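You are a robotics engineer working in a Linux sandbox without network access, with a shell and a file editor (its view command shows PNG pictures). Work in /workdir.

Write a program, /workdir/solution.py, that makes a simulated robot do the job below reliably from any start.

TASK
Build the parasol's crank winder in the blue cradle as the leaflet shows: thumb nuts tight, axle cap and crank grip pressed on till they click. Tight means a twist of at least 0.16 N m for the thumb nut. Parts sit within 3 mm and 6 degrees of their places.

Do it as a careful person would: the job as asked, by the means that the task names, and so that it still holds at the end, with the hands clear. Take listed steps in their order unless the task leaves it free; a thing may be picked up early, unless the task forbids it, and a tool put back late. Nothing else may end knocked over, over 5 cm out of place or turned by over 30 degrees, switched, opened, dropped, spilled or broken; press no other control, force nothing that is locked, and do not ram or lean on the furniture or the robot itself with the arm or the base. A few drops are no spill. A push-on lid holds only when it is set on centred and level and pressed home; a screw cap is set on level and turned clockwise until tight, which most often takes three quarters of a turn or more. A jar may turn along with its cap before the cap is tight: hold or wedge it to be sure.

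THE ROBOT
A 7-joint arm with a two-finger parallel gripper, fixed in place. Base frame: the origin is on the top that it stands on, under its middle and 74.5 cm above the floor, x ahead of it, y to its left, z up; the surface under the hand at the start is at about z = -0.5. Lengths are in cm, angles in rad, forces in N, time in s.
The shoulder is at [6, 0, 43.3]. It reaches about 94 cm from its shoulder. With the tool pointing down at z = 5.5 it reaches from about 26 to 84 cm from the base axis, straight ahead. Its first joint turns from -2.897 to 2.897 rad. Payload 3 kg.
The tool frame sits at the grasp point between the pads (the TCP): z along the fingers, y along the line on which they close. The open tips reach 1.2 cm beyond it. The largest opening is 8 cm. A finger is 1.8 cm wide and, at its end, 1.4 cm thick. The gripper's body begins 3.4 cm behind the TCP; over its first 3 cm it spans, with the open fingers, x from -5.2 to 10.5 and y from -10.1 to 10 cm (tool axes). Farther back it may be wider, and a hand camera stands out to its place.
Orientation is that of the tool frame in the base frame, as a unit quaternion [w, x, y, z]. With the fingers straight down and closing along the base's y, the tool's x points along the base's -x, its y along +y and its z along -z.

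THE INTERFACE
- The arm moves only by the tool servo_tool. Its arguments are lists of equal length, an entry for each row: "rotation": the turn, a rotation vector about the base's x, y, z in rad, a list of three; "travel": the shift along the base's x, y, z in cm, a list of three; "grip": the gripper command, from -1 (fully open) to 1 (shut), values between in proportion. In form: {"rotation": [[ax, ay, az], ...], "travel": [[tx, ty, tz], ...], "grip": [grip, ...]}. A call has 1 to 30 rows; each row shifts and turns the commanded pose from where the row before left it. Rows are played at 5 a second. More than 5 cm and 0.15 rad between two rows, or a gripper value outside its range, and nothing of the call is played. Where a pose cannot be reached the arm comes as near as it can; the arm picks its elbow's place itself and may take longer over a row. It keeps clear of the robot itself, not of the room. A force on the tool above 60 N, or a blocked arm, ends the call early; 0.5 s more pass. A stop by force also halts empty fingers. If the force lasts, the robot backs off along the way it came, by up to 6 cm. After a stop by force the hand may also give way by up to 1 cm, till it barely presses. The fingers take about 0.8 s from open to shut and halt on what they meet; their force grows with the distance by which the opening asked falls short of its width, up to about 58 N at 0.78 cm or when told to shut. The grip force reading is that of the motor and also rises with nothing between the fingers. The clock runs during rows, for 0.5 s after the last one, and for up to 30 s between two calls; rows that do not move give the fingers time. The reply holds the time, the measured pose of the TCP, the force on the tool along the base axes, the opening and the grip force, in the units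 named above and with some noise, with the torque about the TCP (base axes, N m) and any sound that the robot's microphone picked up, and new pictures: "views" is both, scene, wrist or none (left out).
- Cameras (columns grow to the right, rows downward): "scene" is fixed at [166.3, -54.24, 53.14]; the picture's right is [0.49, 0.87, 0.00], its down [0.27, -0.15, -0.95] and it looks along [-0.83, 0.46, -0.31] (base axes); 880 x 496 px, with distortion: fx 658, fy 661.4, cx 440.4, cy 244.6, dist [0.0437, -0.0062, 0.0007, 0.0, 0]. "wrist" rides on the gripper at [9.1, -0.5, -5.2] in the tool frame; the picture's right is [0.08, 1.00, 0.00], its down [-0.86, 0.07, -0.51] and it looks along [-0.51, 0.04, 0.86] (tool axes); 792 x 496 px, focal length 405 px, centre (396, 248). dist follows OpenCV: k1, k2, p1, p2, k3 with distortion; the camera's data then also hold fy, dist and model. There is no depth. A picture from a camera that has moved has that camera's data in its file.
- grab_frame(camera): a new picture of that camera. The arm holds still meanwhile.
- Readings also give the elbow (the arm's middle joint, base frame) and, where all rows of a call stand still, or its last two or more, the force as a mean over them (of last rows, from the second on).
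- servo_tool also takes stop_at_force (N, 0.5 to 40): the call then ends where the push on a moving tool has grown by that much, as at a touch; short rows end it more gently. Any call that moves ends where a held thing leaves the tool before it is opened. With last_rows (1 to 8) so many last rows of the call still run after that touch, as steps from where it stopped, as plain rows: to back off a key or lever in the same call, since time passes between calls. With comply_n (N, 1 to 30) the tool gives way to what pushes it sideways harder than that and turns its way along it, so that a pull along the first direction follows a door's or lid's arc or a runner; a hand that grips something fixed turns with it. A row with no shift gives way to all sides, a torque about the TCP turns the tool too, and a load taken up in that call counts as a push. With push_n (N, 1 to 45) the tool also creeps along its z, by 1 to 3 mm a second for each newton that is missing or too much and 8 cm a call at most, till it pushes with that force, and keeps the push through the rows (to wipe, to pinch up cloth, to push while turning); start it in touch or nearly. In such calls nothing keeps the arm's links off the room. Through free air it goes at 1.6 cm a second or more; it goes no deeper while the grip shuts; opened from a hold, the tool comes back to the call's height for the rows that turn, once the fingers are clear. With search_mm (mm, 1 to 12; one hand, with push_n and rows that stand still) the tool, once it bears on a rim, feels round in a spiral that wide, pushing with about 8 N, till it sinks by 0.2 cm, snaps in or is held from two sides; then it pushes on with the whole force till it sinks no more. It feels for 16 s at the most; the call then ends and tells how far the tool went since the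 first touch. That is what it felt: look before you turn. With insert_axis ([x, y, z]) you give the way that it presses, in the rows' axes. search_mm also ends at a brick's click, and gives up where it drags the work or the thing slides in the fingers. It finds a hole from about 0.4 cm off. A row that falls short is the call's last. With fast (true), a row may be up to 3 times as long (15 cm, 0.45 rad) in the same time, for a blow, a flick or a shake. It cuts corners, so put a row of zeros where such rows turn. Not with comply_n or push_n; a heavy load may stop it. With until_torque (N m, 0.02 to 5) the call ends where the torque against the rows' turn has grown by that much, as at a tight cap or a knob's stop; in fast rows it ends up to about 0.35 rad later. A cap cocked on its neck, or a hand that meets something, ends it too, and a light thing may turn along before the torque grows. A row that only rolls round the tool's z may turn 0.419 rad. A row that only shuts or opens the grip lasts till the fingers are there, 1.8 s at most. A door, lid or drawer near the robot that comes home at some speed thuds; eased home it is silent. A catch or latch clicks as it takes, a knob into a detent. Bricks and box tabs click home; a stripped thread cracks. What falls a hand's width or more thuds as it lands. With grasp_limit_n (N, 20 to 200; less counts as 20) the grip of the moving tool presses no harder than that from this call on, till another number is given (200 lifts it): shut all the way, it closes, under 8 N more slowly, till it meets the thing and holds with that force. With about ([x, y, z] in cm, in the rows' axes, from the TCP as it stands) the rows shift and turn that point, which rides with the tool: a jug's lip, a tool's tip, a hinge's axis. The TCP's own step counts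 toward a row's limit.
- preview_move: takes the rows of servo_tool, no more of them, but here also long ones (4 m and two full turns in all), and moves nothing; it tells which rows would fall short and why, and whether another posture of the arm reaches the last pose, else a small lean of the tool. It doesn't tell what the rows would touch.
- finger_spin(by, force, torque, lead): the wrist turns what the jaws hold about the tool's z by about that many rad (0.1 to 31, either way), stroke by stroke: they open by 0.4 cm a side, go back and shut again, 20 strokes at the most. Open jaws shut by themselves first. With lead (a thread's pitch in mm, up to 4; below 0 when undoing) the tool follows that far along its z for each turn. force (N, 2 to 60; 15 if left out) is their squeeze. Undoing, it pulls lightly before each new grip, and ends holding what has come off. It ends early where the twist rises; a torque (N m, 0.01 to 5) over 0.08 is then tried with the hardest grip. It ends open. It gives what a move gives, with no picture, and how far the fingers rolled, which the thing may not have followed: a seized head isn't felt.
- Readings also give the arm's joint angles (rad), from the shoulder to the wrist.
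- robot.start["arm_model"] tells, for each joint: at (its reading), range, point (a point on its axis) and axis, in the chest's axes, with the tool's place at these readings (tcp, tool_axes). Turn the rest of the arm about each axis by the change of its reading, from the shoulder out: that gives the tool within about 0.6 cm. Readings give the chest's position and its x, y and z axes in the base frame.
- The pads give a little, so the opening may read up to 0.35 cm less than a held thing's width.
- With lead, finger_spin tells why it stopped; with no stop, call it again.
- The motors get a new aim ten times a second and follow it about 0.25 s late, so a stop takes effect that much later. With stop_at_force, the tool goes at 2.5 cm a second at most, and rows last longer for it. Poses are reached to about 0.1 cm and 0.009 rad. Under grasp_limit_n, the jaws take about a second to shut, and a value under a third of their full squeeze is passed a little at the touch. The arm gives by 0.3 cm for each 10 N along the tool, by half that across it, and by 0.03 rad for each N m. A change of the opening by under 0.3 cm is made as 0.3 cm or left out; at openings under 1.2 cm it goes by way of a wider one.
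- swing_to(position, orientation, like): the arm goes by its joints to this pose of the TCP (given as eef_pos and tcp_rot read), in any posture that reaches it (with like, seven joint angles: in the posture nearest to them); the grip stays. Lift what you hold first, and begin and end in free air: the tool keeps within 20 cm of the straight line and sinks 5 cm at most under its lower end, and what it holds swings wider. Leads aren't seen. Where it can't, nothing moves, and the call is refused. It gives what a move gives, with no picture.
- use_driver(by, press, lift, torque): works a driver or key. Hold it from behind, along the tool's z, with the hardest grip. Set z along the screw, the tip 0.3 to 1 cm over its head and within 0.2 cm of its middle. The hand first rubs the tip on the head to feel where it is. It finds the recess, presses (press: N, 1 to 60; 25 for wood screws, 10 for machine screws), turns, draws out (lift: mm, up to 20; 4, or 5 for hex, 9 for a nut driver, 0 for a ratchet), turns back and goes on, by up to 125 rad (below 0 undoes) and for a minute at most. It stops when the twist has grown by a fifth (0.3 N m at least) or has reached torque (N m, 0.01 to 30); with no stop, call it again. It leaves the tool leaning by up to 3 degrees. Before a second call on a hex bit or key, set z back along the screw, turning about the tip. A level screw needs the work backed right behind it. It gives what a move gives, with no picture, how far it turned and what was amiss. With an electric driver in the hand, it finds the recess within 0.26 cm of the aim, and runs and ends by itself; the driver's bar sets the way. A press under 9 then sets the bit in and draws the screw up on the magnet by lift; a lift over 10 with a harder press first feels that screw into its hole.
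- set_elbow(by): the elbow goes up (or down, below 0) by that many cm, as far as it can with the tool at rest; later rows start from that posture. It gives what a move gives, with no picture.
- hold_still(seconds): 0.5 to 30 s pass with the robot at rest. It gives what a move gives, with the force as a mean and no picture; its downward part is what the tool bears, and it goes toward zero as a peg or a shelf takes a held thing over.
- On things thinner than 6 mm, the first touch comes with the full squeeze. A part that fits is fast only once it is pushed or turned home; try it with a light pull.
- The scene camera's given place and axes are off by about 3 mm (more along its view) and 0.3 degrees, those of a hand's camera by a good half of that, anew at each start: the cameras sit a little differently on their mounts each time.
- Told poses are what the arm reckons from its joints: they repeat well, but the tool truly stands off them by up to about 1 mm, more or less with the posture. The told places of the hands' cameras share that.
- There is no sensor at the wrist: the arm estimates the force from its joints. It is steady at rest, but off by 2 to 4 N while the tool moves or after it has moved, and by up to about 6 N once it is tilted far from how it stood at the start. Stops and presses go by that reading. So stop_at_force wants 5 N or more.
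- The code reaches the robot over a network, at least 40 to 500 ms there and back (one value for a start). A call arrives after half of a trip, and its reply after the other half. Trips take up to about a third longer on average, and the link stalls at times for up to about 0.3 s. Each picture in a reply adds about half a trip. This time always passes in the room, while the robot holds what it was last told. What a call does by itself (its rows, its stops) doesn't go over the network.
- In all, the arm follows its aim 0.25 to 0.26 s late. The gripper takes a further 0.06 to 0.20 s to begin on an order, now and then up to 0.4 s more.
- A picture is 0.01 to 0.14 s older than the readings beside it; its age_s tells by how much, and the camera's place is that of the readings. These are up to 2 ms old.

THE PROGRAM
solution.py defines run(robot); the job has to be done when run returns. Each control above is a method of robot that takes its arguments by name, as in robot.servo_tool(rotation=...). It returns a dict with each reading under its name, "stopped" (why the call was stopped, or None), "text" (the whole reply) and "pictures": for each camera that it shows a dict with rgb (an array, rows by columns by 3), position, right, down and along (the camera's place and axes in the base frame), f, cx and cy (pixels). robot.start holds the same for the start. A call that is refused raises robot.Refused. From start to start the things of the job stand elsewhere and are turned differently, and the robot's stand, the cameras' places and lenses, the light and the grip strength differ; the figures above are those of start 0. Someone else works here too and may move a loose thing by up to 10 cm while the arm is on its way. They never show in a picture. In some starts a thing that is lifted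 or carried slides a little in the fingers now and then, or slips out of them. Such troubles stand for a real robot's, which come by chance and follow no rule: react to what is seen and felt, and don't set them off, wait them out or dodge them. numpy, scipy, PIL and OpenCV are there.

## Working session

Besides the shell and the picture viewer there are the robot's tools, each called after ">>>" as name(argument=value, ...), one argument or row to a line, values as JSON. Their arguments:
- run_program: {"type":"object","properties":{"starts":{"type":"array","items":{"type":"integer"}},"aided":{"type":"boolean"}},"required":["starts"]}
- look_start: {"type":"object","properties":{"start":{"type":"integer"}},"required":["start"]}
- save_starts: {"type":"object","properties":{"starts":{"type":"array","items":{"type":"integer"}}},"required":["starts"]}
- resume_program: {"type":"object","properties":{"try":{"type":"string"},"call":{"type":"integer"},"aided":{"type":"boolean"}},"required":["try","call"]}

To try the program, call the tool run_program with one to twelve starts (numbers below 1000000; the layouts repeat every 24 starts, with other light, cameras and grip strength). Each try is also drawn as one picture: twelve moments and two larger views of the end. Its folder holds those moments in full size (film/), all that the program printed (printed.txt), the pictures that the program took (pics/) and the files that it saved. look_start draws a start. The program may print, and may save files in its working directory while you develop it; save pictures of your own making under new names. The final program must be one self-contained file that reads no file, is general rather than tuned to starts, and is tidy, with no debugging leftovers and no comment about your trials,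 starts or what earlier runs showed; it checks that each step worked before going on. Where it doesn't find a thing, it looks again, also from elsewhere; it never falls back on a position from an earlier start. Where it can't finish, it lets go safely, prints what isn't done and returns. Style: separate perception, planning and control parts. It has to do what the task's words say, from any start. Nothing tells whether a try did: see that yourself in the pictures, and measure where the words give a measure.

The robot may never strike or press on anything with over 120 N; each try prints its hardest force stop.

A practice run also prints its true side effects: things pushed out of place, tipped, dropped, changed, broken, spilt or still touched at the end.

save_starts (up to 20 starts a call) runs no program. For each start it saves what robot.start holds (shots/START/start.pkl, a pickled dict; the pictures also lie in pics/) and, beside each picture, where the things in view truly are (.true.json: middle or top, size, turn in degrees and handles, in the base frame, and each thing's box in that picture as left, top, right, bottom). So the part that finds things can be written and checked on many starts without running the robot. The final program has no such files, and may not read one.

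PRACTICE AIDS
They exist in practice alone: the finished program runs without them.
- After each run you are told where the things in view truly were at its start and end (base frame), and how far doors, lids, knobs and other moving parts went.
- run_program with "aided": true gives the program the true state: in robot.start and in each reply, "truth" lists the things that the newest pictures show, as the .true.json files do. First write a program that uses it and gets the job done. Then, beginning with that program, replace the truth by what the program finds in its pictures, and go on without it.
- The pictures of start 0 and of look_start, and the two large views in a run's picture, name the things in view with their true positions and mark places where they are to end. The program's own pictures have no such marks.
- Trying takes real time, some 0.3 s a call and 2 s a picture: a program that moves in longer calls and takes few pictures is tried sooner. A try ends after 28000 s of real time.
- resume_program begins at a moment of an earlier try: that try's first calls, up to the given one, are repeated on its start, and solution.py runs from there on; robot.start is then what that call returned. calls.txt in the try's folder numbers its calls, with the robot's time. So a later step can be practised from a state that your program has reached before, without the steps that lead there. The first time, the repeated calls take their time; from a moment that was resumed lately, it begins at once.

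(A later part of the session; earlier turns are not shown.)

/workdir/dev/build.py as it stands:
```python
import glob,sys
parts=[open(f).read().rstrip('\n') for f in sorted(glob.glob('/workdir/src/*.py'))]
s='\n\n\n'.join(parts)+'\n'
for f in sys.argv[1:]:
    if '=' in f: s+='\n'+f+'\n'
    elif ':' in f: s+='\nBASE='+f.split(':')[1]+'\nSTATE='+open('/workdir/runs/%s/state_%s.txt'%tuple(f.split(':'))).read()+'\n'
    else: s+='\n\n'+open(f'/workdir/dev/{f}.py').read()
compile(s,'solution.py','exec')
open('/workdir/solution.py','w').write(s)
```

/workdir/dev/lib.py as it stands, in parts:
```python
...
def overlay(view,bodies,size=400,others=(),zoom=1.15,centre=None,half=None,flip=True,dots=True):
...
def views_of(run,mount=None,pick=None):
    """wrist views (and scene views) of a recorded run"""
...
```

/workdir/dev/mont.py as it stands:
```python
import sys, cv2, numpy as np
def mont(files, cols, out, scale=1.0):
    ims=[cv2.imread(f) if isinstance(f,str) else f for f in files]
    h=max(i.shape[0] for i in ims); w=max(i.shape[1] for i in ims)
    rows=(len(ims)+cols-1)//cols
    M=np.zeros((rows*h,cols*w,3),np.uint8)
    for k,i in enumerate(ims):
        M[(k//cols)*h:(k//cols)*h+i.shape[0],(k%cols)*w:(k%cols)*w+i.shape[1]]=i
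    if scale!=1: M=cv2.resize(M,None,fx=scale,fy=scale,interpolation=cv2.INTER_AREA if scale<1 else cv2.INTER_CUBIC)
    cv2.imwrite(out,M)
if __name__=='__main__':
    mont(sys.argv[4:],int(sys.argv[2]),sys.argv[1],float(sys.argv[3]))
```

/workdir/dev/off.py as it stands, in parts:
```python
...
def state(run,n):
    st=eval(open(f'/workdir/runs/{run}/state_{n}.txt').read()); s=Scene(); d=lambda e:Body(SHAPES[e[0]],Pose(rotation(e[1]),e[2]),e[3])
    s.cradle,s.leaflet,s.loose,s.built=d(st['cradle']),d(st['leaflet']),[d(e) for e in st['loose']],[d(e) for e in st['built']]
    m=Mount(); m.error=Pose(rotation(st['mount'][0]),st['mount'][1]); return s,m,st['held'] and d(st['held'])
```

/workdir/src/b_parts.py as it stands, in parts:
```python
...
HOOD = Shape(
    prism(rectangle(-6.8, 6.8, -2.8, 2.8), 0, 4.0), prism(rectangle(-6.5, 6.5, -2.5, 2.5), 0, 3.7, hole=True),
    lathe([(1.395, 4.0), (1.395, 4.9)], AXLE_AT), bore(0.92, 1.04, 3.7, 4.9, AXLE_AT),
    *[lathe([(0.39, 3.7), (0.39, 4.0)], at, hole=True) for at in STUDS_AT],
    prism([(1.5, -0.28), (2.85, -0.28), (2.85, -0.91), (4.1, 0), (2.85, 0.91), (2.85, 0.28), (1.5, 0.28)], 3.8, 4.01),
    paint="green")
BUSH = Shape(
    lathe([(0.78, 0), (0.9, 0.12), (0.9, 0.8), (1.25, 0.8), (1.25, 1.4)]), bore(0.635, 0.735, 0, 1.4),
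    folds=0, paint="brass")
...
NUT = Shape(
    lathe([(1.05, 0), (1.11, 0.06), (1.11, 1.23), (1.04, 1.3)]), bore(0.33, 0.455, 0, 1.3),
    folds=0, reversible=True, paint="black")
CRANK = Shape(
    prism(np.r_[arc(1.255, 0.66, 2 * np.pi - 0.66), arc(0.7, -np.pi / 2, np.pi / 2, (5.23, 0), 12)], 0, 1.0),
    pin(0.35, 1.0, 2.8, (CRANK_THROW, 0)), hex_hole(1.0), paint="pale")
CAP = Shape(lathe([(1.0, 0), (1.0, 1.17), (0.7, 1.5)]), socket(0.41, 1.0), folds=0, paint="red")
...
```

```bash
cd /workdir && cat src/i_build.py dev/rec.py dev/off.py dev/ed.py
```

```text
# ======================================================================================
# The job: building
# ======================================================================================

NUT_PITCH, NUT_TORQUE = 0.1, 0.28
TRIES = 14


class Builder(Scout):
    """Fits the parts one by one, checks each, and tries again where something went wrong."""

    def __init__(self, robot):
        super().__init__(robot)
        self.bad_grasps = []  # tool poses at which taking a part has failed

    def seat(self, step):
        host = self.scene.fixed(step.host)
        return Pose.at(*host(step.seat), host.pose.yaw)

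    def sits(self, step, body, short=0.0):
        """Whether a part is on its guide, and no more than `short` above its seat."""
        off, folds = self.seat(step).inv @ body.pose, body.shape.folds
        turn = wrap(off.yaw, 2 * np.pi / folds) if folds else 0
        play = 3 * DEG if body.shape in (SPOOL, RATCHET) else 0
        return (np.hypot(*off.t[:2]) < 0.25 and -0.4 < off.t[2] < short * body.scale + 0.2
                and body.tilt < 4 * DEG and abs(turn) < 4 * DEG + play)

    def choose(self, body, options):
        """The first grasp and goal that the robot's own check finds in reach, or None."""
        kinematics = self.planner.kinematics

        def in_reach(tool):
            return self.arm.reaches(kinematics.blend([kinematics.unroll(self.arm.aim), kinematics.unroll(tool)]))

        def untried(tool):
            return all(np.linalg.norm(tool.step_to(bad)) > 0.4 for bad in self.bad_grasps)

        options = ((grasp, goal) for grasp, goal in options if untried(body.pose @ grasp.hold))
        for grasp, goal in itertools.islice(options, 20):
            if not in_reach(body.pose @ grasp.hold):
                self.bad_grasps.append(body.pose @ grasp.hold)
            elif in_reach(goal @ grasp.hold):
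                return grasp, goal
        return None

    def take(self, body, grasp, views):
        """Looks once more from right above the part, then shuts the fingers on it."""
        arm, scene = self.arm, self.scene
        arm.width = grasp.opening
        self.bad_grasps.append(body.pose @ grasp.hold)
        self.travel(hover_over(body.pose @ grasp.hold, body))
        view = arm.look()
        self.notice_moves(view)
        if self.last_seen is not None:
            self.bad_grasps.pop()
            raise Trouble("something has moved")
        body = scene.replace(body, Fit(body, [view, view, *views], LYING, scene.around(body)).body)
        tool = body.pose @ grasp.hold
        arm.move([tool @ Pose.at(z=-0.4)], gently=True)
        arm.settle(tool @ Pose.at(z=-0.4), within=0.07, tries=2)
        arm.feel(tool, 7)
        opening = arm.set_width(0)
        note("closed", opening, "want", grasp.width, pp(tool.inv @ arm.pose))
        if not grasp.width - 0.5 < opening < grasp.width + 0.25:
            arm.set_width(grasp.opening)
            arm.move([hover_over(tool, body)], gently=True)
            raise Trouble("the fingers did not get a proper hold")
        self.bad_grasps.pop()
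        scene.loose.remove(body)
        arm.held = body.moved_to(grasp.hold.inv.shifted(arm.pose.inv(tool.t) * (1, 0, 1)))

    def release(self):
        """Opens the fingers and draws them back; gives the part."""
        arm, body = self.arm, self.arm.load[0]
        self.scene.loose.append(body)
        arm.held = None
        arm.set_width(arm.opening + 0.9)
        arm.follow([hover_over(arm.aim, body)], stride=1.0)
        return body

    def ways_aside(self, step, body, grasps):
        return self.planner.settings_down(step, body, self.seat(step), grasps, np.array(self.places), self.relief([body]))

    def put_down(self, tool):
        self.travel(tool.shifted(1.3 * UP))
        self.arm.feel(tool.shifted(-0.3 * UP), 8)
        note("down", (self.arm.pose.t - tool.t).round(2))
        self.release()

    def empty_hand(self, step):
        """After a mishap: sets down what is still held, or remembers where it was lost."""
        arm = self.arm
        if arm.held and arm.set_width(0) < arm.EMPTY:
            self.last_seen, arm.held = arm.pose.t, None
        if arm.held:
            grasp = Grasp(arm.held.pose.inv, arm.opening, 0, 0)
            _, goal = next(self.ways_aside(step, arm.load[0], [grasp]), (None, None))
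            if not goal:
                raise Trouble("there is no place to set it down")
            self.put_down(goal @ grasp.hold)

    def line_up(self, step, turn):
        """Brings the held part just over its guide, by a picture of both; gives the tool's pose at the seat."""
        arm, entry = self.arm, step.entry * self.scene.scale

        def seated():
            return self.seat(step) @ Pose.at(yaw=turn) @ arm.held.pose.inv

        for _ in range(3):
            self.travel(seated().shifted(UP * (entry + 1.2)))
            view, expected = arm.look(), seated()
            fit = measure_held(arm.load[0], view, self.scene.built)
            note("held", fit.support, fit.count, pp(arm.pose.inv @ fit.body.pose @ arm.held.pose.inv))
            arm.held, view.blockers[1] = fit.body.moved_to(arm.pose.inv @ fit.body.pose), fit.body
            self.refresh(step.host, [view])
            if np.linalg.norm(expected.step_to(seated()), axis=1) @ (1, 3) < 0.5:
                arm.settle(seated().shifted(UP * (entry + 0.3)))
                return seated()
        raise Trouble("it keeps shifting in the fingers")

    def insert(self, step, goal):
        """Lowers the held part along its guide as far as it goes by a light push."""
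        arm, scale = self.arm, self.scene.scale
        turn = goal.yaw - self.seat(step).yaw
        for twist in np.array([0, 0, 15, -15, 30] if step.shape in (SPOOL, RATCHET, CRANK) else [0, 0]) * DEG:
            tool = self.line_up(step, turn + twist)
            drop = self.planner.drop(step, tool, self.relief(), arm.opening)
            bottom, enough = tool.shifted(UP * (drop or -0.5)), tool.t[2] + drop + step.short * scale + 0.2
            arm.feel(bottom, 10)
            note("lowered", (arm.pose.t - tool.t).round(2), "drop", drop, arm.clicked)
            if arm.pose.t[2] > enough:
                arm.feel_for_hole()
                note("searched", (arm.pose.t - tool.t).round(2))
                arm.feel(Pose(tool.R, [*arm.aim.t[:2], bottom.t[2]]), 25)
                note("pushed", (arm.pose.t - tool.t).round(2), arm.clicked)
            if arm.pose.t[2] <= enough:
                if twist:
                    axle = self.seat(step).t
                    arm.move([arm.aim.turned(-UP * angle, axle) for angle in (twist + np.sign(twist) * 5 * DEG, twist)])
                return
        raise Trouble("it does not go on")

    def screw(self, step, nut):
        """Runs a nut down its stud and tightens it."""
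        arm, kinematics, seat = self.arm, self.planner.kinematics, self.seat(step)
        arm.width, pitch, gap = 2.2 * nut.scale + 0.75, NUT_PITCH * nut.scale, max(nut.pose.t[2] - seat.t[2], 0)
        poses = [kinematics.roll_up([*kinematics.polar(seat.t), seat.t[2] + 1.45, kinematics.mid_turn - k * arm.ROLL, 0, 0])
                 for k in np.arange(-5.5, 6)]
        clear = self.planner.assess(poses, self.relief([nut]), hand_points(arm.width))[1] > 0
        stroke = max(np.split(np.flatnonzero(clear), np.flatnonzero(np.diff(np.flatnonzero(clear)) > 1) + 1), key=len)
        if len(stroke) < 7:
            raise Trouble("there is no room to turn it")
        start, advance = poses[stroke[0]].shifted(UP * gap), pitch * (len(stroke) - 1) * arm.ROLL / (2 * np.pi)
        self.travel(hover_over(start, nut))
        arm.move([start], gently=True)
        arm.settle(start, within=0.05, tries=2)
        for _ in range(int(min(gap, step.short * nut.scale) / advance)):
            arm.twirl(len(stroke) - 1, advance)
        note("twirled", gap, len(stroke))
        if not arm.tighten(NUT_TORQUE, pitch):
            raise Trouble("it has not come tight")

    def press(self, step, body):
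        """Presses a part home with the shut fingertips, harder and harder till it clicks."""
        arm, top = self.arm, self.seat(step).t + UP * (body.shape.high[2] * body.scale + 1.2)
        tools = [Pose(pointing_down(yaw * DEG), top) for yaw in range(0, 360, 15)]
        tool = min(tools, key=lambda tool: self.planner.rate([tool], self.relief([body]), 0)
                   + 0.05 * np.linalg.norm(arm.aim.step_to(tool)[1]))
        self.travel(tool.shifted(UP * (step.short + 1.5)))
        arm.set_width(0)
        arm.settle(tool.shifted(UP * (step.short + 0.6)), within=0.06, tries=2)
        for force in (15, 28, 40):
            if not arm.clicked:
                arm.feel(tool.shifted(-2 * UP), force)
                note("press", force, (arm.pose.t - tool.t).round(2), arm.clicked)
        if not arm.clicked:
            arm.follow([arm.aim] * 10, push_n=45)
            arm.aim = arm.pose
        arm.follow([tool.shifted(2 * UP)], stride=1.0)

    def check(self, step, body):
        """Looks at a fitted part from two sides, and counts it as built if it sits."""
        scene = self.scene
        self.arm.follow([hover_over(self.arm.aim, body)], stride=1.0) if step.shape is NUT else None
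        self.arm.width = FULL_OPENING
        views = self.look_around(body.middle, 12 + 1.2 * body.radius, 2)
        self.refresh(step.host, views)
        folds, seat, others = body.shape.folds or 1, self.seat(step), scene.around(body)
        home = Fit(body.moved_to(seat), views, leeway(shift=0.05, height=0.05, turn=0.02), others)
        fit = pin_down([body.moved_to(seat.shifted(UP * z)) for z in np.arange(0, step.entry + 0.2, 0.2)], views, 0.3,
                       others, leeway(height=0.3, tilt=0.03))
        note("check", home.score, home.support, pp(seat.inv @ home.body.pose), "free", fit.score, pp(seat.inv @ fit.body.pose))
        if fit.score < max(home.score + 0.05, 0.35):
            fit = home
        body = scene.replace(body, fit.body)
        if fit.score < 0.15 or not self.sits(step, body):
            raise Trouble("it does not sit in its place")
        scene.loose.remove(body)
        scene.built.append(body.moved_to(Pose.at(*body.pose.t, body.pose.yaw)))

    def attempt(self, step):
        """Fits a part if it can be taken straight to its seat, else makes it easier to take; gives whether it is on."""
        self.empty_hand(step)
        body, views = self.locate(step.shape)
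        self.arm.clicked = False
        if not self.sits(step, body, step.short):
            relief = self.relief([body])
            direct = self.choose(body, self.planner.fittings(step, body, self.seat(step), relief))
            plan = direct or self.choose(body, self.ways_aside(step, body, self.planner.grasps(body, relief)))
            if not plan:
                raise Trouble("the fingers can't get at it")
            grasp, goal = plan
            note("direct" if direct else "aside", pp(grasp.hold), "tilt", angle_between((body.pose @ grasp.hold).axis, -UP) / DEG, pp(goal))
            self.take(body, grasp, views)
            if not direct:
                self.put_down(goal @ grasp.hold)
                return False
            self.insert(step, goal)
            body = self.release()
        if step.shape is NUT:
            self.screw(step, body)
        elif step.short and not self.arm.clicked:
            self.press(step, body)
        self.check(step, body)
        return True

    def fit(self, step):
        for _ in range(TRIES):
            note("=====", step.name, dump(self))
            try:
                if self.attempt(step):
                    return
            except (Trouble, self.arm.robot.Refused) as trouble:
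                print(f"{step.name}: {trouble}")
        self.empty_hand(step)
        raise Trouble(f"the {step.name} could not be fitted")

    def build(self):
        self.survey()
        for step in STEPS[len(self.scene.built):]:
            self.fit(step)


def run(robot):
    builder = Builder(robot)
    try:
        builder.build()
        print("The winder is built.")
    except Trouble as trouble:
        print(f"Stopped: {trouble}. Not done:", ", ".join(step.name for step in STEPS[len(builder.scene.built):]))
# ---- development recorder ----
import pickle as _pk, time as _tm, sys as _sys, traceback as _tb
class _Rec:
    def __init__(s,robot):
        s._r=robot; s.start=robot.start; s.Refused=robot.Refused; s.calls=[('start',{},s._strip(robot.start))]; s.f=open('calls_log.txt','w'); s.truth=robot.start.get('truth'); s.n=0; s.np=0
    def _strip(s,r):
        r=dict(r); r['pictures']={k:{**p,'rgb':cv2.imencode('.png',p['rgb'],[cv2.IMWRITE_PNG_COMPRESSION,1])[1]} for k,p in (r.get('pictures') or {}).items()}; return r
    def __getattr__(s,name):
        fn=getattr(s._r,name)
        def call(**kw):
            r=fn(**kw); s.calls.append((name,kw,s._strip(r))); s.truth=r.get('truth') or s.truth
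            if name=='grab_frame': s.np+=1
            if 'eef_pos' in r:
                s.n+=1
                opt={k:v for k,v in kw.items() if k not in('travel','rotation','grip')}
                extra=[l for l in r['text'].split('\n') if l.split(':')[0] not in ('time','eef_pos','tcp_rot','contact_force','mean force','wrist_torque','opening','gripper_force','joint angles','elbow','chest position','chest axes',"joints allow a turn about the tool's z of")]
                print(s.n,name[:6],r['time'],np.sum(kw['travel'],0).round(2).tolist() if 'travel' in kw else '',opt or '','->',r['eef_pos'],'F',r.get('mean force',r['contact_force']),'Tz',r['wrist_torque'][2],'op',r['opening'],r['gripper_force'],*extra,file=s.f,flush=True)
            elif name=='preview_move' and 'short' in r['text']: print('  preview',r['text'],file=s.f,flush=True)
            elif name=='grab_frame': print('  pic',s.np,kw['camera'],file=s.f,flush=True)
            return r
        return call
_run=run
def run(robot):
    global REC
    REC=_Rec(robot); keep=_sys.stdout; _sys.stdout=open('log.txt','w',buffering=1); t0=_tm.time(); c0=_tm.process_time()
    np.set_printoptions(suppress=True,precision=3,linewidth=200)
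    try: _run(REC)
    except BaseException: _tb.print_exc(file=_sys.stdout)
    print('real %.0f cpu %.0f pics %d'%(_tm.time()-t0,_tm.process_time()-c0,REC.np))
    _sys.stdout=keep
    _pk.dump(REC.calls,open('calls.pkl','wb'))
    print(''.join(open('log.txt').readlines()[-2:])[-250:])
from lib import *
SHAPES=dict(CASE=CASE,HOOD=HOOD,BLOCK=BLOCK,BUSH=BUSH,CAP=CAP,PAWL=PAWL,SPOOL=SPOOL,GRIP=GRIP,NUT=NUT,RATCHET=RATCHET,CRANK=CRANK,AXLE=AXLE,CRADLE=CRADLE,LEAFLET=LEAFLET)
def nm(b): return [k for k,v in SHAPES.items() if v is b.shape][0]
def pp(p): return '%s r%s'%(p.t.round(3),(rotation_vector(p.R)/DEG).round(1))
def state(run,n):
    st=eval(open(f'/workdir/runs/{run}/state_{n}.txt').read()); s=Scene(); d=lambda e:Body(SHAPES[e[0]],Pose(rotation(e[1]),e[2]),e[3])
    s.cradle,s.leaflet,s.loose,s.built=d(st['cradle']),d(st['leaflet']),[d(e) for e in st['loose']],[d(e) for e in st['built']]
    m=Mount(); m.error=Pose(rotation(st['mount'][0]),st['mount'][1]); return s,m,st['held'] and d(st['held'])
def edit(path,*pairs):
    path='/workdir/'+path; s=open(path).read()
    for a,b in pairs:
        if isinstance(a,tuple):
            i=s.index(a[0]); j=s.index(a[1],i) if a[1] else len(s); s=s[:i]+b+s[j:]
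        else:
            assert s.count(a)==1,(path,a,s.count(a)); s=s.replace(a,b)
    open(path,'w').write(s)
```

```bash
cd /workdir && cat dev/lib.py | head -80 && python3 dev/build.py dbg rec
```

```text
import glob as _g, sys, pickle, json, time
for _f in sorted(_g.glob('/workdir/src/*.py')):
    exec(compile(open(_f).read(),_f,'exec'))
sys.path.insert(0,'/workdir/dev')
from mont import mont
np.set_printoptions(suppress=True,precision=3,linewidth=200)
def overlay(view,bodies,size=400,others=(),zoom=1.15,centre=None,half=None,flip=True,dots=True):
    b=bodies[0]; c=view.project(b.middle if centre is None else centre); h=half or max(20,b.radius/view.pixel_size(b.middle)*zoom)
    k=size/(2*h); M=np.array([[k,0,size/2-k*c[0]],[0,k,size/2-k*c[1]]])
    im=cv2.warpAffine(view.rgb[...,::-1],M,(size,size),flags=cv2.INTER_CUBIC); im=(255*(im/255.)**0.7).astype(np.uint8)
    for b in bodies if dots else []:
        ct=Contour(b,view,[o for o in [*bodies,*others] if o is not b],spacing=max(1.5,5/k))
        if len(ct)==0: continue
        off,w=ct.match(3,0.6)
        for p,ww in zip(ct.pixels@M[:,:2].T+M[:,2],w):
            cv2.circle(im,tuple(np.round(p*16).astype(int)),12,(0,255,255) if ww>0.4 else (255,0,255),-1,cv2.LINE_AA,4)
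    return np.ascontiguousarray(im[::-1,::-1]) if flip else im
def label(im,t): cv2.putText(im,t,(3,14),0,0.45,(255,255,255),1,cv2.LINE_AA); return im
def shot(s):
    d=pickle.load(open(f'/workdir/shots/{s}/start.pkl','rb'))
    t=json.load(open(f'/workdir/shots/{s}/pics/000_scene.true.json'))['things']; return d,t
def calls(run):
    L=pickle.load(open(f'/workdir/runs/{run}/calls.pkl','rb'))
    return L
def views_of(run,mount=None,pick=None):
    """wrist views (and scene views) of a recorded run"""
    mount=mount or Mount(); W=[]; S=[]; n=0
    for name,kw,r in calls(run):
        if 'eef_pos' in r:
            q=r['tcp_rot']; T=Pose(Rotation.from_quat([*q[1:],q[0]]).as_matrix(),r['eef_pos']); op=r['opening']
        if name!='grab_frame': continue
        n+=1
        if pick is not None and n not in pick: continue
        p=dict(r['pictures'][kw['camera']]); p['rgb']=cv2.imdecode(p['rgb'],1)
        if kw['camera']=='wrist':
            v=View(p,mount,T,[Body(jaws(round(op,1)),T)]); W.append(v)
        else: v=View(p,Mount()); S.append(v)
        v.truth=r.get('truth'); v.n=n
    return W,S
```

>>> run_program(
  starts=[0],
  aided=true,
)

```text
start 0: the program ran to its end; ended at 1068 s after 623 calls; force stops 0; side effects: none; picture: runs/025_start0/film.png
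truly, at the start (base frame, cm): green winder case middle [85.3, -0.9, 2.8], turned -65.0 degrees; brass bush middle [34.5, 18.6, 0.2], turned 53.0 degrees; hex axle middle [75.0, 16.3, 4.0], turned -59.0 degrees; cord spool middle [51.2, 1.6, 0.3], turned 104.0 degrees; ratchet wheel middle [39.9, 28.4, 0.1], turned 32.0 degrees; red pawl middle [37.5, 9.7, 0.0], turned 21.0 degrees; green hood middle [58.5, 25.3, 1.9], turned 148.0 degrees; brass bush middle [31.0, 37.0, 0.2], turned 158.0 degrees; crank arm middle [63.5, -0.2, 0.9], turned -163.0 degrees; thumb nut middle [70.4, 0.4, 0.1], turned -105.0 degrees; thumb nut middle [85.8, 24.0, 0.1], turned 89.0 degrees; red axle cap middle [56.1, 0.4, 0.2], turned -128.0 degrees; crank grip middle [45.6, 17.3, 0.6], turned -98.0 degrees; leaflet middle [60.9, 42.5, 12.1], turned -2.0 degrees
truly, at the end (base frame, cm): green winder case middle [57.6, 12.2, 3.6], turned -3.0 degrees; green hood middle [57.5, 12.2, 4.2], turned -2.0 degrees; brass bush middle [56.9, 12.2, 6.5], turned 148.0 degrees; crank arm middle [59.3, 11.9, 8.6], turned -7.0 degrees; thumb nut middle [52.0, 12.5, 6.4], turned -31.0 degrees; thumb nut middle [63.2, 11.9, 6.4], turned -42.0 degrees; red axle cap middle [56.9, 12.2, 9.1], turned -120.0 degrees; crank grip middle [62.1, 11.5, 9.8], turned -59.0 degrees; wooden axle block middle [75.0, 16.3, 0.8], turned -28.0 degrees; leaflet middle [60.9, 42.5, 12.1], turned -2.0 degrees
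The winder is built.
real 968 cpu 97 pics 110
```

```bash
cd /workdir && dev/lg
```

```text
[8 p10] cradle .73 [57.657 12.274 -.507] 1.00 [-.19 -.227 -.021]
[18 p20] search Search HOOD .64 [58.49 25.35 -.48] r[.1 -.2 148.2]
[18 p20] search Search CASE .62 [85.26 -.83 -.38] r[.2 .1 -64.7]
[18 p20] search Search BLOCK .55 [75.03 16.39 -.46] r[-.2 -.1 151.9]
[18 p20] search Search BUSH .56 [30.93 37.09 -.39] r[-.1 -.1 -4.1]
[18 p20] search Search BUSH .65 [34.52 18.62 -.4] r[-. -.1 .8]
[18 p20] search Search CAP .62 [56.15 .33 -.43] r[-.1 -.1 -5.7]
[18 p20] search Search PAWL .52 [37.76 10.39 -.4] r[. -.1 21.6]
[18 p20] search Search SPOOL .66 [51.22 1.57 -.45] r[-. -.2 42.7]
[18 p20] search Search GRIP .59 [45.25 15.6 .41] r[-83.7 .5 -12.8]
[18 p20] search Search NUT .56 [85.85 24.03 -.45] r[. .1 6.6]
[18 p20] search Search NUT .58 [70.48 .39 -.39] r[. .1 -12.2]
[18 p20] search Search RATCHET .57 [39.89 28.45 -.41] r[. . 32.1]
[18 p20] search Search CRANK .55 [65.82 .55 -.41] r[.2 .4 -162.9]
[18 p20] search Search AXLE False
[18 p20] ===== case STATE 56
[21 p22] measure .67 .67 moved [.04 -.01 -.07] tilt .08 low .04
[21 p22] aside [4.18 -.56 3.63] r[-126.9 97.4 31.7] tilt 28.00 [30. 27.16 -.51] r[. . 140.]
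[26 p23] closed 4.16 want 4.20 [-.04 -.07 -.04] r[-. -.2 .1]
[31 p23] down [.02 . .02]
[33 p23] ===== case STATE 80
[35 p25] measure .67 .67 moved [-.01 . .05] tilt .11 low .03
[35 p25] direct [.7 . 1.41] r[179.9 -. -.1] tilt .00 [57.66 12.27 .3] r[. . -2.7]
[42 p26] closed 5.56 want 5.62 [. -.01 -.05] r[-.3 . .1]
[44 p27] held .59 1029 [.01 .01 -.01] r[.1 .6 -.2]
[44 p27] host CRADLE .65 771 [.04 -. .03] -.00
[46 p27] lowered [.05 -.04 .07] drop .00 False
[50 p29] host CRADLE .75 1742 [-.06 -.01 -.03] -.01
[50 p29] check .65 .65 [.01 -.03 .06] r[-. . .2] free .65 [.01 -.03 .06] r[-.1 .2 .2]
[50 p29] ===== lower bush STATE 111
[52 p31] measure .65 .65 moved [.01 .04 -.1] tilt .07 low .02
[52 p31] direct [. . 2.09] r[127.2 -127.2 -.] tilt .00 [57.05 12.26 .95] r[. . 57.4]
[58 p32] closed 2.32 want 2.51 [-. -. -.01] r[-. .2 .2]
[61 p33] held .65 278 [.09 . -.1] r[-.1 -.3 -.3]
[61 p33] host CASE .46 1827 [.05 .03 .02] -.10
[67 p33] lowered [.02 .05 .72] drop .00 False
[68 p33] searched [-.06 -.13 .35]
[69 p33] pushed [. -.07 .16] False
[73 p35] host CASE .49 3772 [-.09 -.04 -.04] -.09
[73 p35] check .58 .58 [-.02 . .12] r[. . -.1] free .60 [-.02 .04 .13] r[1.7 -.2 2.9]
[73 p35] ===== axle STATE 148
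[75 p37] measure .40 .60 moved [-.03 -.02 .02] tilt .04 low .48
[75 p37] direct [. . 5.82] r[127.3 127.3 -.1] tilt .00 [57.01 12.25 .93] r[. . 57.2]
[81 p38] closed 1.00 want 1.04 [.01 .02 .05] r[-.3 .2 .1]
[83 p39] held .71 285 [.07 -.02 -.01] r[.1 -.1 .1]
[83 p39] host CASE .56 1379 [. .01 .01] .03
[88 p39] lowered [.01 .05 .05] drop .00 False
[92 p41] host CASE .61 2564 [.01 .01 -.04] -.01
[92 p41] check .53 .53 [.01 .04 .07] r[-. -. .1] free .54 [.02 .04 .08] r[-. -.1 .2]
[92 p41] ===== spool STATE 181
[94 p43] measure .73 .73 moved [.02 .04 -.03] tilt .21 low .03
[94 p43] direct [-. -. 1.36] r[-109.6 -142.8 -.3] tilt .00 [57.03 12.27 2.31] r[. . 57.3]
[99 p44] closed 3.80 want 4.01 [.01 -.03 -.05] r[-.1 -.1 .3]
[101 p45] held .68 422 [.05 -.01 -.05] r[.3 . -.1]
[101 p45] host CASE .61 1188 [-.01 -. .01] .01
[106 p45] lowered [.02 -.07 2.41] drop 2.30 False
[110 p47] host CASE .58 2333 [.01 -.01 -.02] -.02
[110 p47] check .24 .64 [. .08 .09] r[-. -. .] free .22 [.06 .08 .1] r[. -1.7 -1.]
[110 p47] ===== ratchet wheel STATE 213
[112 p49] measure .62 .62 moved [.03 .01 -.06] tilt .18 low .05
[112 p49] direct [. -. 1.99] r[-. -179.9 -.2] tilt .00 [57.02 12.26 3.91] r[. . -2.8]
[118 p50] closed 2.20 want 2.21 [.03 -.02 -.05] r[-.1 -.2 .1]
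[120 p51] held .69 429 [-.01 -.03 -.04] r[-.1 .6 -.3]
[120 p51] host CASE .64 1122 [-. .01 .01] .01
[127 p51] lowered [.13 .03 .17] drop .00 False
[131 p53] host CASE .61 2554 [. .02 .06] .02
[131 p53] check .62 .62 [-.02 .04 .12] r[-. -. .1] free .64 [-.01 .04 .14] r[-.5 -.9 .1]
[131 p53] ===== pawl STATE 248
[134 p55] measure .70 .70 moved [.06 .04 -.04] tilt .13 low .07
[134 p55] direct [. -.61 1.41] r[-. -179.9 .2] tilt .00 [60.67 13.02 3.98] r[. . -2.7]
[139 p56] closed 2.72 want 2.76 [-.04 .04 -.11] r[.2 -.2 -.]
[141 p57] held .59 275 [-.06 . .13] r[.1 1.1 -.4]
[141 p57] host CASE .66 1327 [-.02 -.01 .] .01
[147 p57] lowered [.08 .05 -.01] drop .00 False
[151 p59] host CASE .65 2505 [.07 .07 -.03] .10
[151 p59] check .52 .52 [.05 . .03] r[. . -1.9] free .54 [.03 .01 .03] r[.5 .9 -2.]
[151 p59] ===== hood STATE 282
[154 p61] measure .73 .73 moved [.01 -.05 .02] tilt .30 low .02
[154 p61] direct [-. .01 3.72] r[. 179.9 -.4] tilt .00 [57.67 12.32 1.74] r[. . -2.6]
[160 p62] closed 5.56 want 5.62 [-.04 -.01 .01] r[-.2 .1 -.4]
[161 p63] held .55 492 [.03 .01 -.05] r[. -.2 .4]
[161 p63] host CASE .54 401 [-. .02 .] .07
[166 p63] lowered [-.07 .04 .35] drop .50 False
[170 p65] host CASE .52 406 [.01 -.01 .05] -.05
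[170 p65] check .69 .69 [-.03 .01 -.01] r[-. -. .] free .70 [-.02 -. -.01] r[-.2 -.3 .1]
[170 p65] ===== first thumb nut STATE 315
[173 p67] measure .64 .64 moved [-.02 .04 -.06] tilt .02 low .07
[173 p67] direct [-. . 1.41] r[23.5 178.5 -.] tilt .00 [52.06 12.58 5.8] r[. . -2.6]
[179 p68] closed 2.08 want 2.21 [.05 -.01 -.04] r[-.4 -.1 -.1]
[181 p69] held .68 246 [-.02 -. -.05] r[.1 -.1 .]
[181 p69] host CASE .46 140 [-.04 .08 .] .22
[187 p69] lowered [.01 -.02 .59] drop .00 False
[201 p69] twirled .59 12
[205 p71] host CASE .55 545 [. -.14 .03] -.01
[205 p71] check .65 .65 [.05 .03 -.06] r[-. . .] free .65 [.05 .03 -.07] r[-.2 . 1.3]
[205 p71] ===== second thumb nut STATE 365
[207 p73] measure .66 .66 moved [-.01 -.02 -.05] tilt .05 low .02
[207 p73] aside [-.48 -.28 1.45] r[-162.3 -43.5 -40.4] tilt 28.00 [34. 25.16 -.52] r[. . 160.]
[212 p74] closed 2.08 want 2.27 [-. -.04 -.04] r[-.1 -.1 -.1]
[216 p74] down [.04 .01 .09]
[218 p74] ===== second thumb nut STATE 387
[220 p76] measure .67 .67 moved [-.06 -.01 .03] tilt .04 low .09
[220 p76] direct [-. -. 1.41] r[-127.3 127.3 .] tilt .00 [63.25 12.02 5.83] r[. . -2.4]
[224 p77] closed 2.04 want 2.21 [-.01 .01 -.08] r[-.3 . .2]
[227 p78] held .68 227 [-.02 -.01 -.03] r[.2 -.1 .1]
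[227 p78] host CASE .62 335 [.07 . .] -.05
[233 p78] lowered [-.07 -.01 .55] drop .00 False
[245 p78] twirled .55 12
[249 p80] host CASE .66 287 [-.1 -.05 -.] -.00
[249 p80] check .63 .63 [.02 .04 -.06] r[-. . .] free .63 [.02 .04 -.07] r[-.2 .1 8.9]
[249 p80] ===== upper bush STATE 433
[251 p82] measure .72 .72 moved [.02 -.01 -.05] tilt .17 low .07
[251 p82] direct [. -. 2.09] r[166.3 -68.9 -.3] tilt .00 [57.04 12.36 5.89] r[. . -2.6]
[257 p83] closed 2.32 want 2.51 [-.03 -. -.] r[-.2 .1 .2]
[259 p84] held .69 274 [.04 .01 -.05] r[-.1 -.1 .3]
[259 p84] host HOOD .62 766 [-.07 -.08 .01] .47
[265 p84] lowered [.07 -.01 .43] drop .00 False
[266 p84] searched [-.07 -.07 .06]
[267 p84] pushed [-.04 -.05 .02] False
[271 p86] host HOOD .62 1310 [-.07 -.02 -.02] -.19
[271 p86] check .59 .59 [-.03 -.03 .01] r[. . .] free .65 [-.04 .03 .02] r[2. .4 .4]
[271 p86] ===== crank arm STATE 469
[273 p88] measure .63 .63 moved [-.01 -.01 -.02] tilt .33 low .06
[273 p88] aside [2.35 -.06 1.31] r[127.1 127.1 .2] tilt .00 [33.17 25.19 -.52] r[-. -. -120.]
[279 p89] closed 7.04 want 7.18 [.07 .03 -.02] r[.3 -. .2]
[283 p89] down [.02 . .12]
[285 p89] ===== crank arm STATE 492
[287 p91] measure .60 .60 moved [.06 .05 -.01] tilt .20 low .07
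[287 p91] direct [-. . 1.36] r[179.9 . .3] tilt .00 [56.9 12.26 7.29] r[. . -2.3]
[293 p92] closed 2.48 want 2.52 [-.06 -.03 -.] r[-.1 . .2]
[295 p93] held .68 581 [.09 -.03 -.11] r[.3 .2 .2]
[295 p93] host HOOD .75 452 [.03 .03 .02] -.04
[301 p93] lowered [.06 .01 .09] drop .00 False
[305 p95] host HOOD .65 811 [-.03 -.02 -.01] -.04
[305 p95] check .45 .45 [-.06 -.03 .01] r[. . -.5] free .58 [-.12 -.04 .07] r[.1 2.8 .]
[305 p95] ===== axle cap STATE 526
[307 p97] measure .60 .60 moved [. .05 .01] tilt .13 low .09
[307 p97] direct [-. . 1.41] r[-127.3 127.3 -.2] tilt .00 [56.9 12.27 8.3] r[. . -2.4]
[312 p98] closed 1.84 want 2.01 [-.01 .02 -.03] r[.2 -.1 .1]
[314 p99] held .70 116 [-.1 .03 .03] r[.1 -.5 .1]
[314 p99] host HOOD .60 591 [-.01 -.03 .01] .28
[316 p99] lowered [. .01 .16] drop .00 False
[324 p99] press 15 [.03 .01 .03] False
[325 p99] press 28 [.08 .03 .03] False
[326 p99] press 40 [.07 .06 .03] False
[330 p101] host HOOD .62 1036 [.03 .04 -.04] -.17
[330 p101] check .65 .65 [.03 -.03 .09] r[. -. -.] free .68 [.04 -.02 .1] r[.9 -.4 -6.8]
[330 p101] ===== crank grip STATE 566
[332 p103] measure .62 .62 moved [.1 -.01 .04] tilt 83.29 low .09
[332 p103] direct [.05 -.88 3.25] r[-111.1 85.4 28.1] tilt 42.00 [61.99 12.03 8.37] r[. . 27.6]
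crank grip: a move was stopped in row 5: the force on the tool changed by as much as was asked; the commanded pose now lies on the row's line, as far along as the tool got
[334 p104] ===== crank grip STATE 578
[337 p106] measure .64 .64 moved [-. -.02 .06] tilt 83.27 low .11
[337 p106] direct [-.13 -.55 3.7] r[-111.1 85.4 28.1] tilt 42.00 [61.99 12.03 8.37] r[. . 27.6]
[341 p107] closed 2.12 want 2.46 [-.02 .05 .03] r[.2 .1 -.2]
[344 p108] held .77 166 [-.01 -.01 -.07] r[-.1 .6 1.]
[344 p108] host CRANK .31 256 [.31 -.2 -.01] -.84
[348 p108] lowered [.06 -.1 -.2] drop .00 False
[358 p108] press 15 [.02 .1 -.25] False
[359 p108] press 28 [.05 .06 -.25] False
[360 p108] press 40 [.07 .1 -.26] False
[364 p110] host CRANK .55 390 [-.24 -.06 -.05] -5.16
[364 p110] check .53 .53 [.13 .1 -.13] r[. . -.1] free .70 [.02 .11 -.15] r[.1 2.3 .7]
The winder is built.
real 968 cpu 97 pics 110
```

View /workdir/runs/025_start0/film.png

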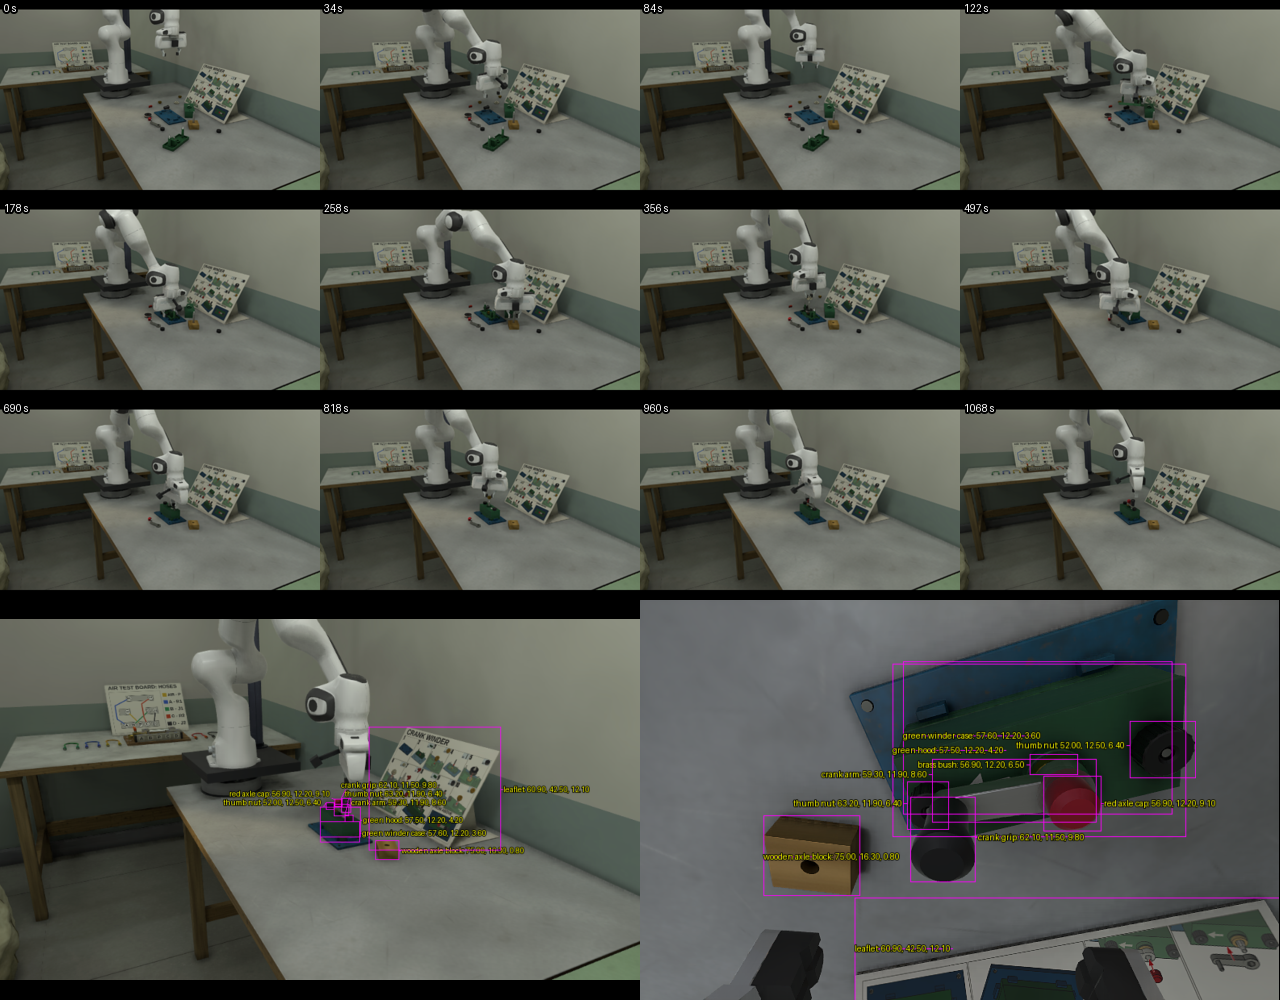

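```bash
cd /workdir && grep -n -i "click\|heard\|sound\|thud" runs/025_start0/calls_log.txt | cut -c1-330; echo; awk '$1>=313 && $1<=328 || $1>=333 && $1<=334 || $1>=344 && $1<=362' runs/025_start0/calls_log.txt | grep -v pic | cut -c1-230; grep finger runs/025_start0/calls_log.txt | cut -c1-420; ls runs/025_start0 | head -30
```

```text
423:324 servo_ 969.1 [0.0, 0.0, -2.95] {'stop_at_force': 15} -> [56.92, 12.25, 11.04] F [0.6, -1.9, 0.6] Tz -0.08 op 0.0 40.2 heard: snap stopped in row 9: the force on the tool changed by as much as was asked; the commanded pose now lies on the row's line, as far along as the tool got
456:348 servo_ 1038.4 [0.0, 0.0, -2.61] {'stop_at_force': 10} -> [62.46, 11.19, 11.78] F [-1.0, -0.7, 3.2] Tz -0.32 op 2.12 58.2 heard: snap stopped in row 14: the force on the tool changed by as much as was asked; the commanded pose now lies on the row's line, as far along as the tool got

313 servo_ 951.2 [0.0, 0.0, 1.15] {'stop_at_force': 14} -> [56.13, 0.4, 2.12] F [-0.6, -1.6, 1.5] Tz -0.2 op 1.84 58.4
314 servo_ 954.8 [0.74, 11.9, 9.71]  -> [56.83, 12.3, 11.85] F [-1.4, -1.6, -0.5] Tz -0.25 op 1.84 57.7
315 servo_ 956.2 [0.02, -0.13, -0.86]  -> [56.91, 12.18, 10.98] F [-1.2, -2.0, 0.9] Tz -0.21 op 1.84 58.1
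316 servo_ 958.9 [0.0, 0.0, -1.7] {'stop_at_force': 10} -> [56.92, 12.16, 9.94] F [-0.1, -0.8, 1.8] Tz -0.11 op 1.84 57.9 stopped in row 9: the force on the tool changed by as much as was asked; the commanded pose now lies on the 
317 servo_ 960.0 [0.0, 0.0, 0.0] {'grasp_limit_n': 200} -> [56.85, 12.16, 9.86] F [0.18, -1.14, 0.53] Tz -0.11 op 2.72 0.0
318 servo_ 961.3 [-0.01, 0.01, 2.5]  -> [56.81, 12.16, 12.42] F [-0.1, -1.3, 0.1] Tz -0.2 op 2.72 0.0
319 servo_ 962.5 [-0.02, 0.07, 0.42]  -> [56.8, 12.23, 12.8] F [1.0, -0.9, 0.2] Tz -0.12 op 2.72 0.0
320 servo_ 963.8 [0.0, 0.0, 0.0] {'grasp_limit_n': 200} -> [56.8, 12.23, 12.79] F [1.14, -1.02, 0.27] Tz -0.11 op 0.0 40.0
321 servo_ 964.7 [0.0, 0.0, -0.9]  -> [56.85, 12.21, 11.83] F [0.1, -1.7, 2.0] Tz 0.0 op 0.0 39.7
322 servo_ 965.7 [0.02, 0.02, 0.08]  -> [56.83, 12.25, 11.96] F [0.9, -1.5, 1.3] Tz -0.06 op 0.0 39.4
323 servo_ 966.5 [0.04, -0.0, -0.0]  -> [56.84, 12.25, 11.96] F [0.6, -1.5, 1.5] Tz -0.07 op 0.0 39.9
324 servo_ 969.1 [0.0, 0.0, -2.95] {'stop_at_force': 15} -> [56.92, 12.25, 11.04] F [0.6, -1.9, 0.6] Tz -0.08 op 0.0 40.2 heard: snap stopped in row 9: the force on the tool changed by as much as was asked; the commanded pose now 
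325 servo_ 971.4 [-0.03, -0.01, -2.03] {'stop_at_force': 28} -> [56.97, 12.27, 11.04] F [-0.3, -2.8, 3.7] Tz -0.02 op 0.0 39.9 stopped in row 8: the force on the tool changed by as much as was asked; the commanded pose now lies on
326 servo_ 974.3 [-0.08, -0.03, -2.03] {'stop_at_force': 40} -> [56.96, 12.3, 11.04] F [-1.7, -2.0, 5.1] Tz -0.18 op 0.0 40.4 stopped in row 11: the force on the tool changed by as much as was asked; the commanded pose now lies on
327 servo_ 977.0 [0.0, 0.0, 0.0] {'push_n': 45} -> [57.1, 12.36, 10.99] F [-12.21, -3.91, 39.82] Tz -0.17 op 0.0 39.7
328 servo_ 978.4 [-0.21, -0.12, 2.02]  -> [56.67, 12.1, 11.22] F [-2.2, -1.2, 0.7] Tz -0.19 op 0.0 39.8
333 servo_ 996.7 [0.5, 1.93, -4.48]  -> [45.33, 20.34, 1.86] F [-0.6, -1.1, 1.5] Tz 0.06 op 3.92 0.0
334 servo_ 999.1 [0.14, -1.35, -1.6] {'stop_at_force': 14} -> [45.45, 19.52, 1.0] F [-1.4, -1.6, 0.2] Tz 0.05 op 3.92 0.1 stopped in row 5: the force on the tool changed by as much as was asked; the commanded pose now lies on the 
344 servo_ 1031.0 [0.24, -1.35, 0.01]  -> [62.08, 11.48, 15.06] F [-0.3, -1.3, 1.4] Tz -0.34 op 2.12 57.5
345 servo_ 1032.7 [0.29, -0.22, -0.97]  -> [62.36, 11.24, 14.12] F [-0.1, -0.7, 1.3] Tz -0.23 op 2.12 58.1
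346 servo_ 1033.6 [0.02, 0.03, -0.02]  -> [62.36, 11.24, 14.12] F [-0.7, -0.4, 0.9] Tz -0.28 op 2.12 57.8
347 servo_ 1034.5 [0.02, 0.03, -0.02]  -> [62.4, 11.3, 14.09] F [-0.6, -0.5, 0.8] Tz -0.28 op 2.12 57.7
348 servo_ 1038.4 [0.0, 0.0, -2.61] {'stop_at_force': 10} -> [62.46, 11.19, 11.78] F [-1.0, -0.7, 3.2] Tz -0.32 op 2.12 58.2 heard: snap stopped in row 14: the force on the tool changed by as much as was asked; the commanded pose 
349 servo_ 1040.0 [0.0, 0.0, 0.0] {'grasp_limit_n': 200} -> [62.41, 11.34, 11.67] F [-0.42, -1.13, 2.04] Tz -0.35 op 3.04 0.1
350 servo_ 1041.2 [0.6, -1.63, 1.8]  -> [63.0, 9.67, 13.53] F [-0.1, -0.5, 0.0] Tz -0.34 op 3.04 0.1
351 servo_ 1042.8 [0.0, -0.0, 0.0]  -> [62.98, 9.63, 13.47] F [-0.6, -1.4, 2.1] Tz -0.28 op 3.04 0.0
352 servo_ 1045.6 [-0.75, 2.22, 1.34] {'stop_at_force': 14} -> [62.23, 11.88, 14.8] F [0.2, -1.4, 1.0] Tz -0.06 op 3.04 0.1
353 servo_ 1046.5 [0.0, 0.0, 0.0]  -> [62.24, 11.88, 14.8] F [0.22, -1.55, 0.89] Tz -0.03 op 3.04 0.1
354 servo_ 1047.8 [0.0, 0.0, 0.0] {'grasp_limit_n': 200} -> [62.24, 11.88, 14.79] F [0.2, -1.55, 0.85] Tz -0.05 op 0.0 42.1
355 servo_ 1048.7 [0.0, 0.0, -0.9]  -> [62.25, 11.93, 13.91] F [0.3, -1.2, 1.5] Tz -0.04 op 0.0 41.8
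356 servo_ 1049.6 [0.03, -0.09, 0.06]  -> [62.28, 11.74, 14.02] F [-0.1, -0.5, 1.4] Tz -0.07 op 0.0 41.9
357 servo_ 1050.5 [0.01, 0.02, -0.0]  -> [62.26, 11.75, 14.0] F [-0.7, -0.6, 1.1] Tz -0.08 op 0.0 41.3
358 servo_ 1053.3 [0.0, 0.0, -2.95] {'stop_at_force': 15} -> [62.32, 11.88, 12.82] F [-0.7, -0.7, 1.6] Tz -0.1 op 0.0 41.4 stopped in row 11: the force on the tool changed by as much as was asked; the commanded pose now lies on th
359 servo_ 1055.6 [-0.02, -0.1, -1.75] {'stop_at_force': 28} -> [62.35, 11.84, 12.82] F [-0.5, -1.5, 1.3] Tz -0.08 op 0.0 41.8 stopped in row 8: the force on the tool changed by as much as was asked; the commanded pose now lies on
360 servo_ 1058.4 [-0.05, -0.06, -1.75] {'stop_at_force': 40} -> [62.37, 11.88, 12.81] F [-1.0, -1.0, 5.2] Tz -0.08 op 0.0 41.5 stopped in row 9: the force on the tool changed by as much as was asked; the commanded pose now lies o
361 servo_ 1061.1 [0.0, 0.0, 0.0] {'push_n': 45} -> [62.6, 11.97, 12.84] F [-10.65, -3.15, 39.53] Tz -0.16 op 0.0 41.5
362 servo_ 1062.6 [-0.3, -0.19, 2.23]  -> [61.97, 11.61, 13.09] F [0.2, 0.9, 0.1] Tz -0.17 op 0.0 41.2
202 finger 609.3  {'by': 20, 'force': 20, 'torque': 0.28, 'lead': np.float64(1.0031599175387966)} -> [52.0, 12.69, 7.24] F [-0.61, -1.03, 1.53] Tz -0.17 op 3.4 0.0 fingers rolled: 1.536 strokes: 3 stopped: the twist at the wrist rose to the torque asked for
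246 finger 775.8  {'by': 20, 'force': 20, 'torque': 0.28, 'lead': np.float64(1.0031600227037714)} -> [63.29, 12.06, 7.28] F [0.44, -1.53, 0.22] Tz -0.17 op 3.4 0.1 fingers rolled: 5.917 strokes: 4 stopped: the twist at the wrist rose to the torque asked for
calls.pkl
calls.txt
calls_log.txt
film
film.png
log.txt
pics
printed.txt
solution.py
state_111.txt
state_148.txt
state_181.txt
state_213.txt
state_248.txt
state_282.txt
state_315.txt
state_365.txt
state_387.txt
state_433.txt
state_469.txt
state_492.txt
state_526.txt
state_56.txt
state_566.txt
state_578.txt
state_80.txt
```

```bash
cd /workdir && cat dev/mont.py | head -20; cat > dev/v1.py <<'E'
from off import *
run='025_start0'
s,m,_=state(run,578)
W,_=views_of(run,m,pick=[94,95,108,109,110])
cr=[b for b in s.built if b.shape is CRANK][0]
ims=[]
for v in W:
    ims.append(overlay(v,[cr]+[b for b in s.built if b is not cr and b.shape in (HOOD,CAP,NUT,BUSH)],size=520,zoom=1.5))
ims.append(overlay(W[2],[cr],size=520,zoom=1.5,dots=False))
cv2.imwrite('/workdir/view/a.png',np.vstack([np.hstack(ims[:3]),np.hstack(ims[3:])]))
for v in W:
    print(v.n,[(t['name'],t.get('middle'),t.get('turn_deg',t.get('turn'))) for t in v.truth if any(k in t['name'] for k in ('crank','cap','axle','hood'))])
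print(W[0].truth[0])
E
cd dev && python3 v1.py
```

```text
import sys, cv2, numpy as np
def mont(files, cols, out, scale=1.0):
    ims=[cv2.imread(f) if isinstance(f,str) else f for f in files]
    h=max(i.shape[0] for i in ims); w=max(i.shape[1] for i in ims)
    rows=(len(ims)+cols-1)//cols
    M=np.zeros((rows*h,cols*w,3),np.uint8)
    for k,i in enumerate(ims):
        M[(k//cols)*h:(k//cols)*h+i.shape[0],(k%cols)*w:(k%cols)*w+i.shape[1]]=i
    if scale!=1: M=cv2.resize(M,None,fx=scale,fy=scale,interpolation=cv2.INTER_AREA if scale<1 else cv2.INTER_CUBIC)
    cv2.imwrite(out,M)
if __name__=='__main__':
    mont(sys.argv[4:],int(sys.argv[2]),sys.argv[1],float(sys.argv[3]))
94 [('hex axle', None, None), ('green hood', None, None), ('crank arm', None, None), ('red axle cap', None, None), ('crank grip', None, None), ('wooden axle block', None, None)]
95 [('hex axle', None, None), ('green hood', None, None), ('crank arm', None, None), ('red axle cap', None, None), ('crank grip', None, None), ('wooden axle block', None, None)]
108 [('hex axle', None, None), ('green hood', None, None), ('crank arm', None, None), ('red axle cap', None, None), ('crank grip', None, None), ('wooden axle block', None, None)]
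109 [('hex axle', None, None), ('green hood', None, None), ('crank arm', None, None), ('red axle cap', None, None), ('crank grip', None, None), ('wooden axle block', None, None)]
110 [('hex axle', None, None), ('green hood', None, None), ('crank arm', None, None), ('red axle cap', None, None), ('crank grip', None, None), ('wooden axle block', None, None)]
{'name': 'green winder case', 'centre': [57.6, 12.2, 3.6], 'size': [13.6, 5.6, 6.5], 'yaw': -3.0, 'tilt': 0, 'foot_top_z': [0.3, 6.8]}
```

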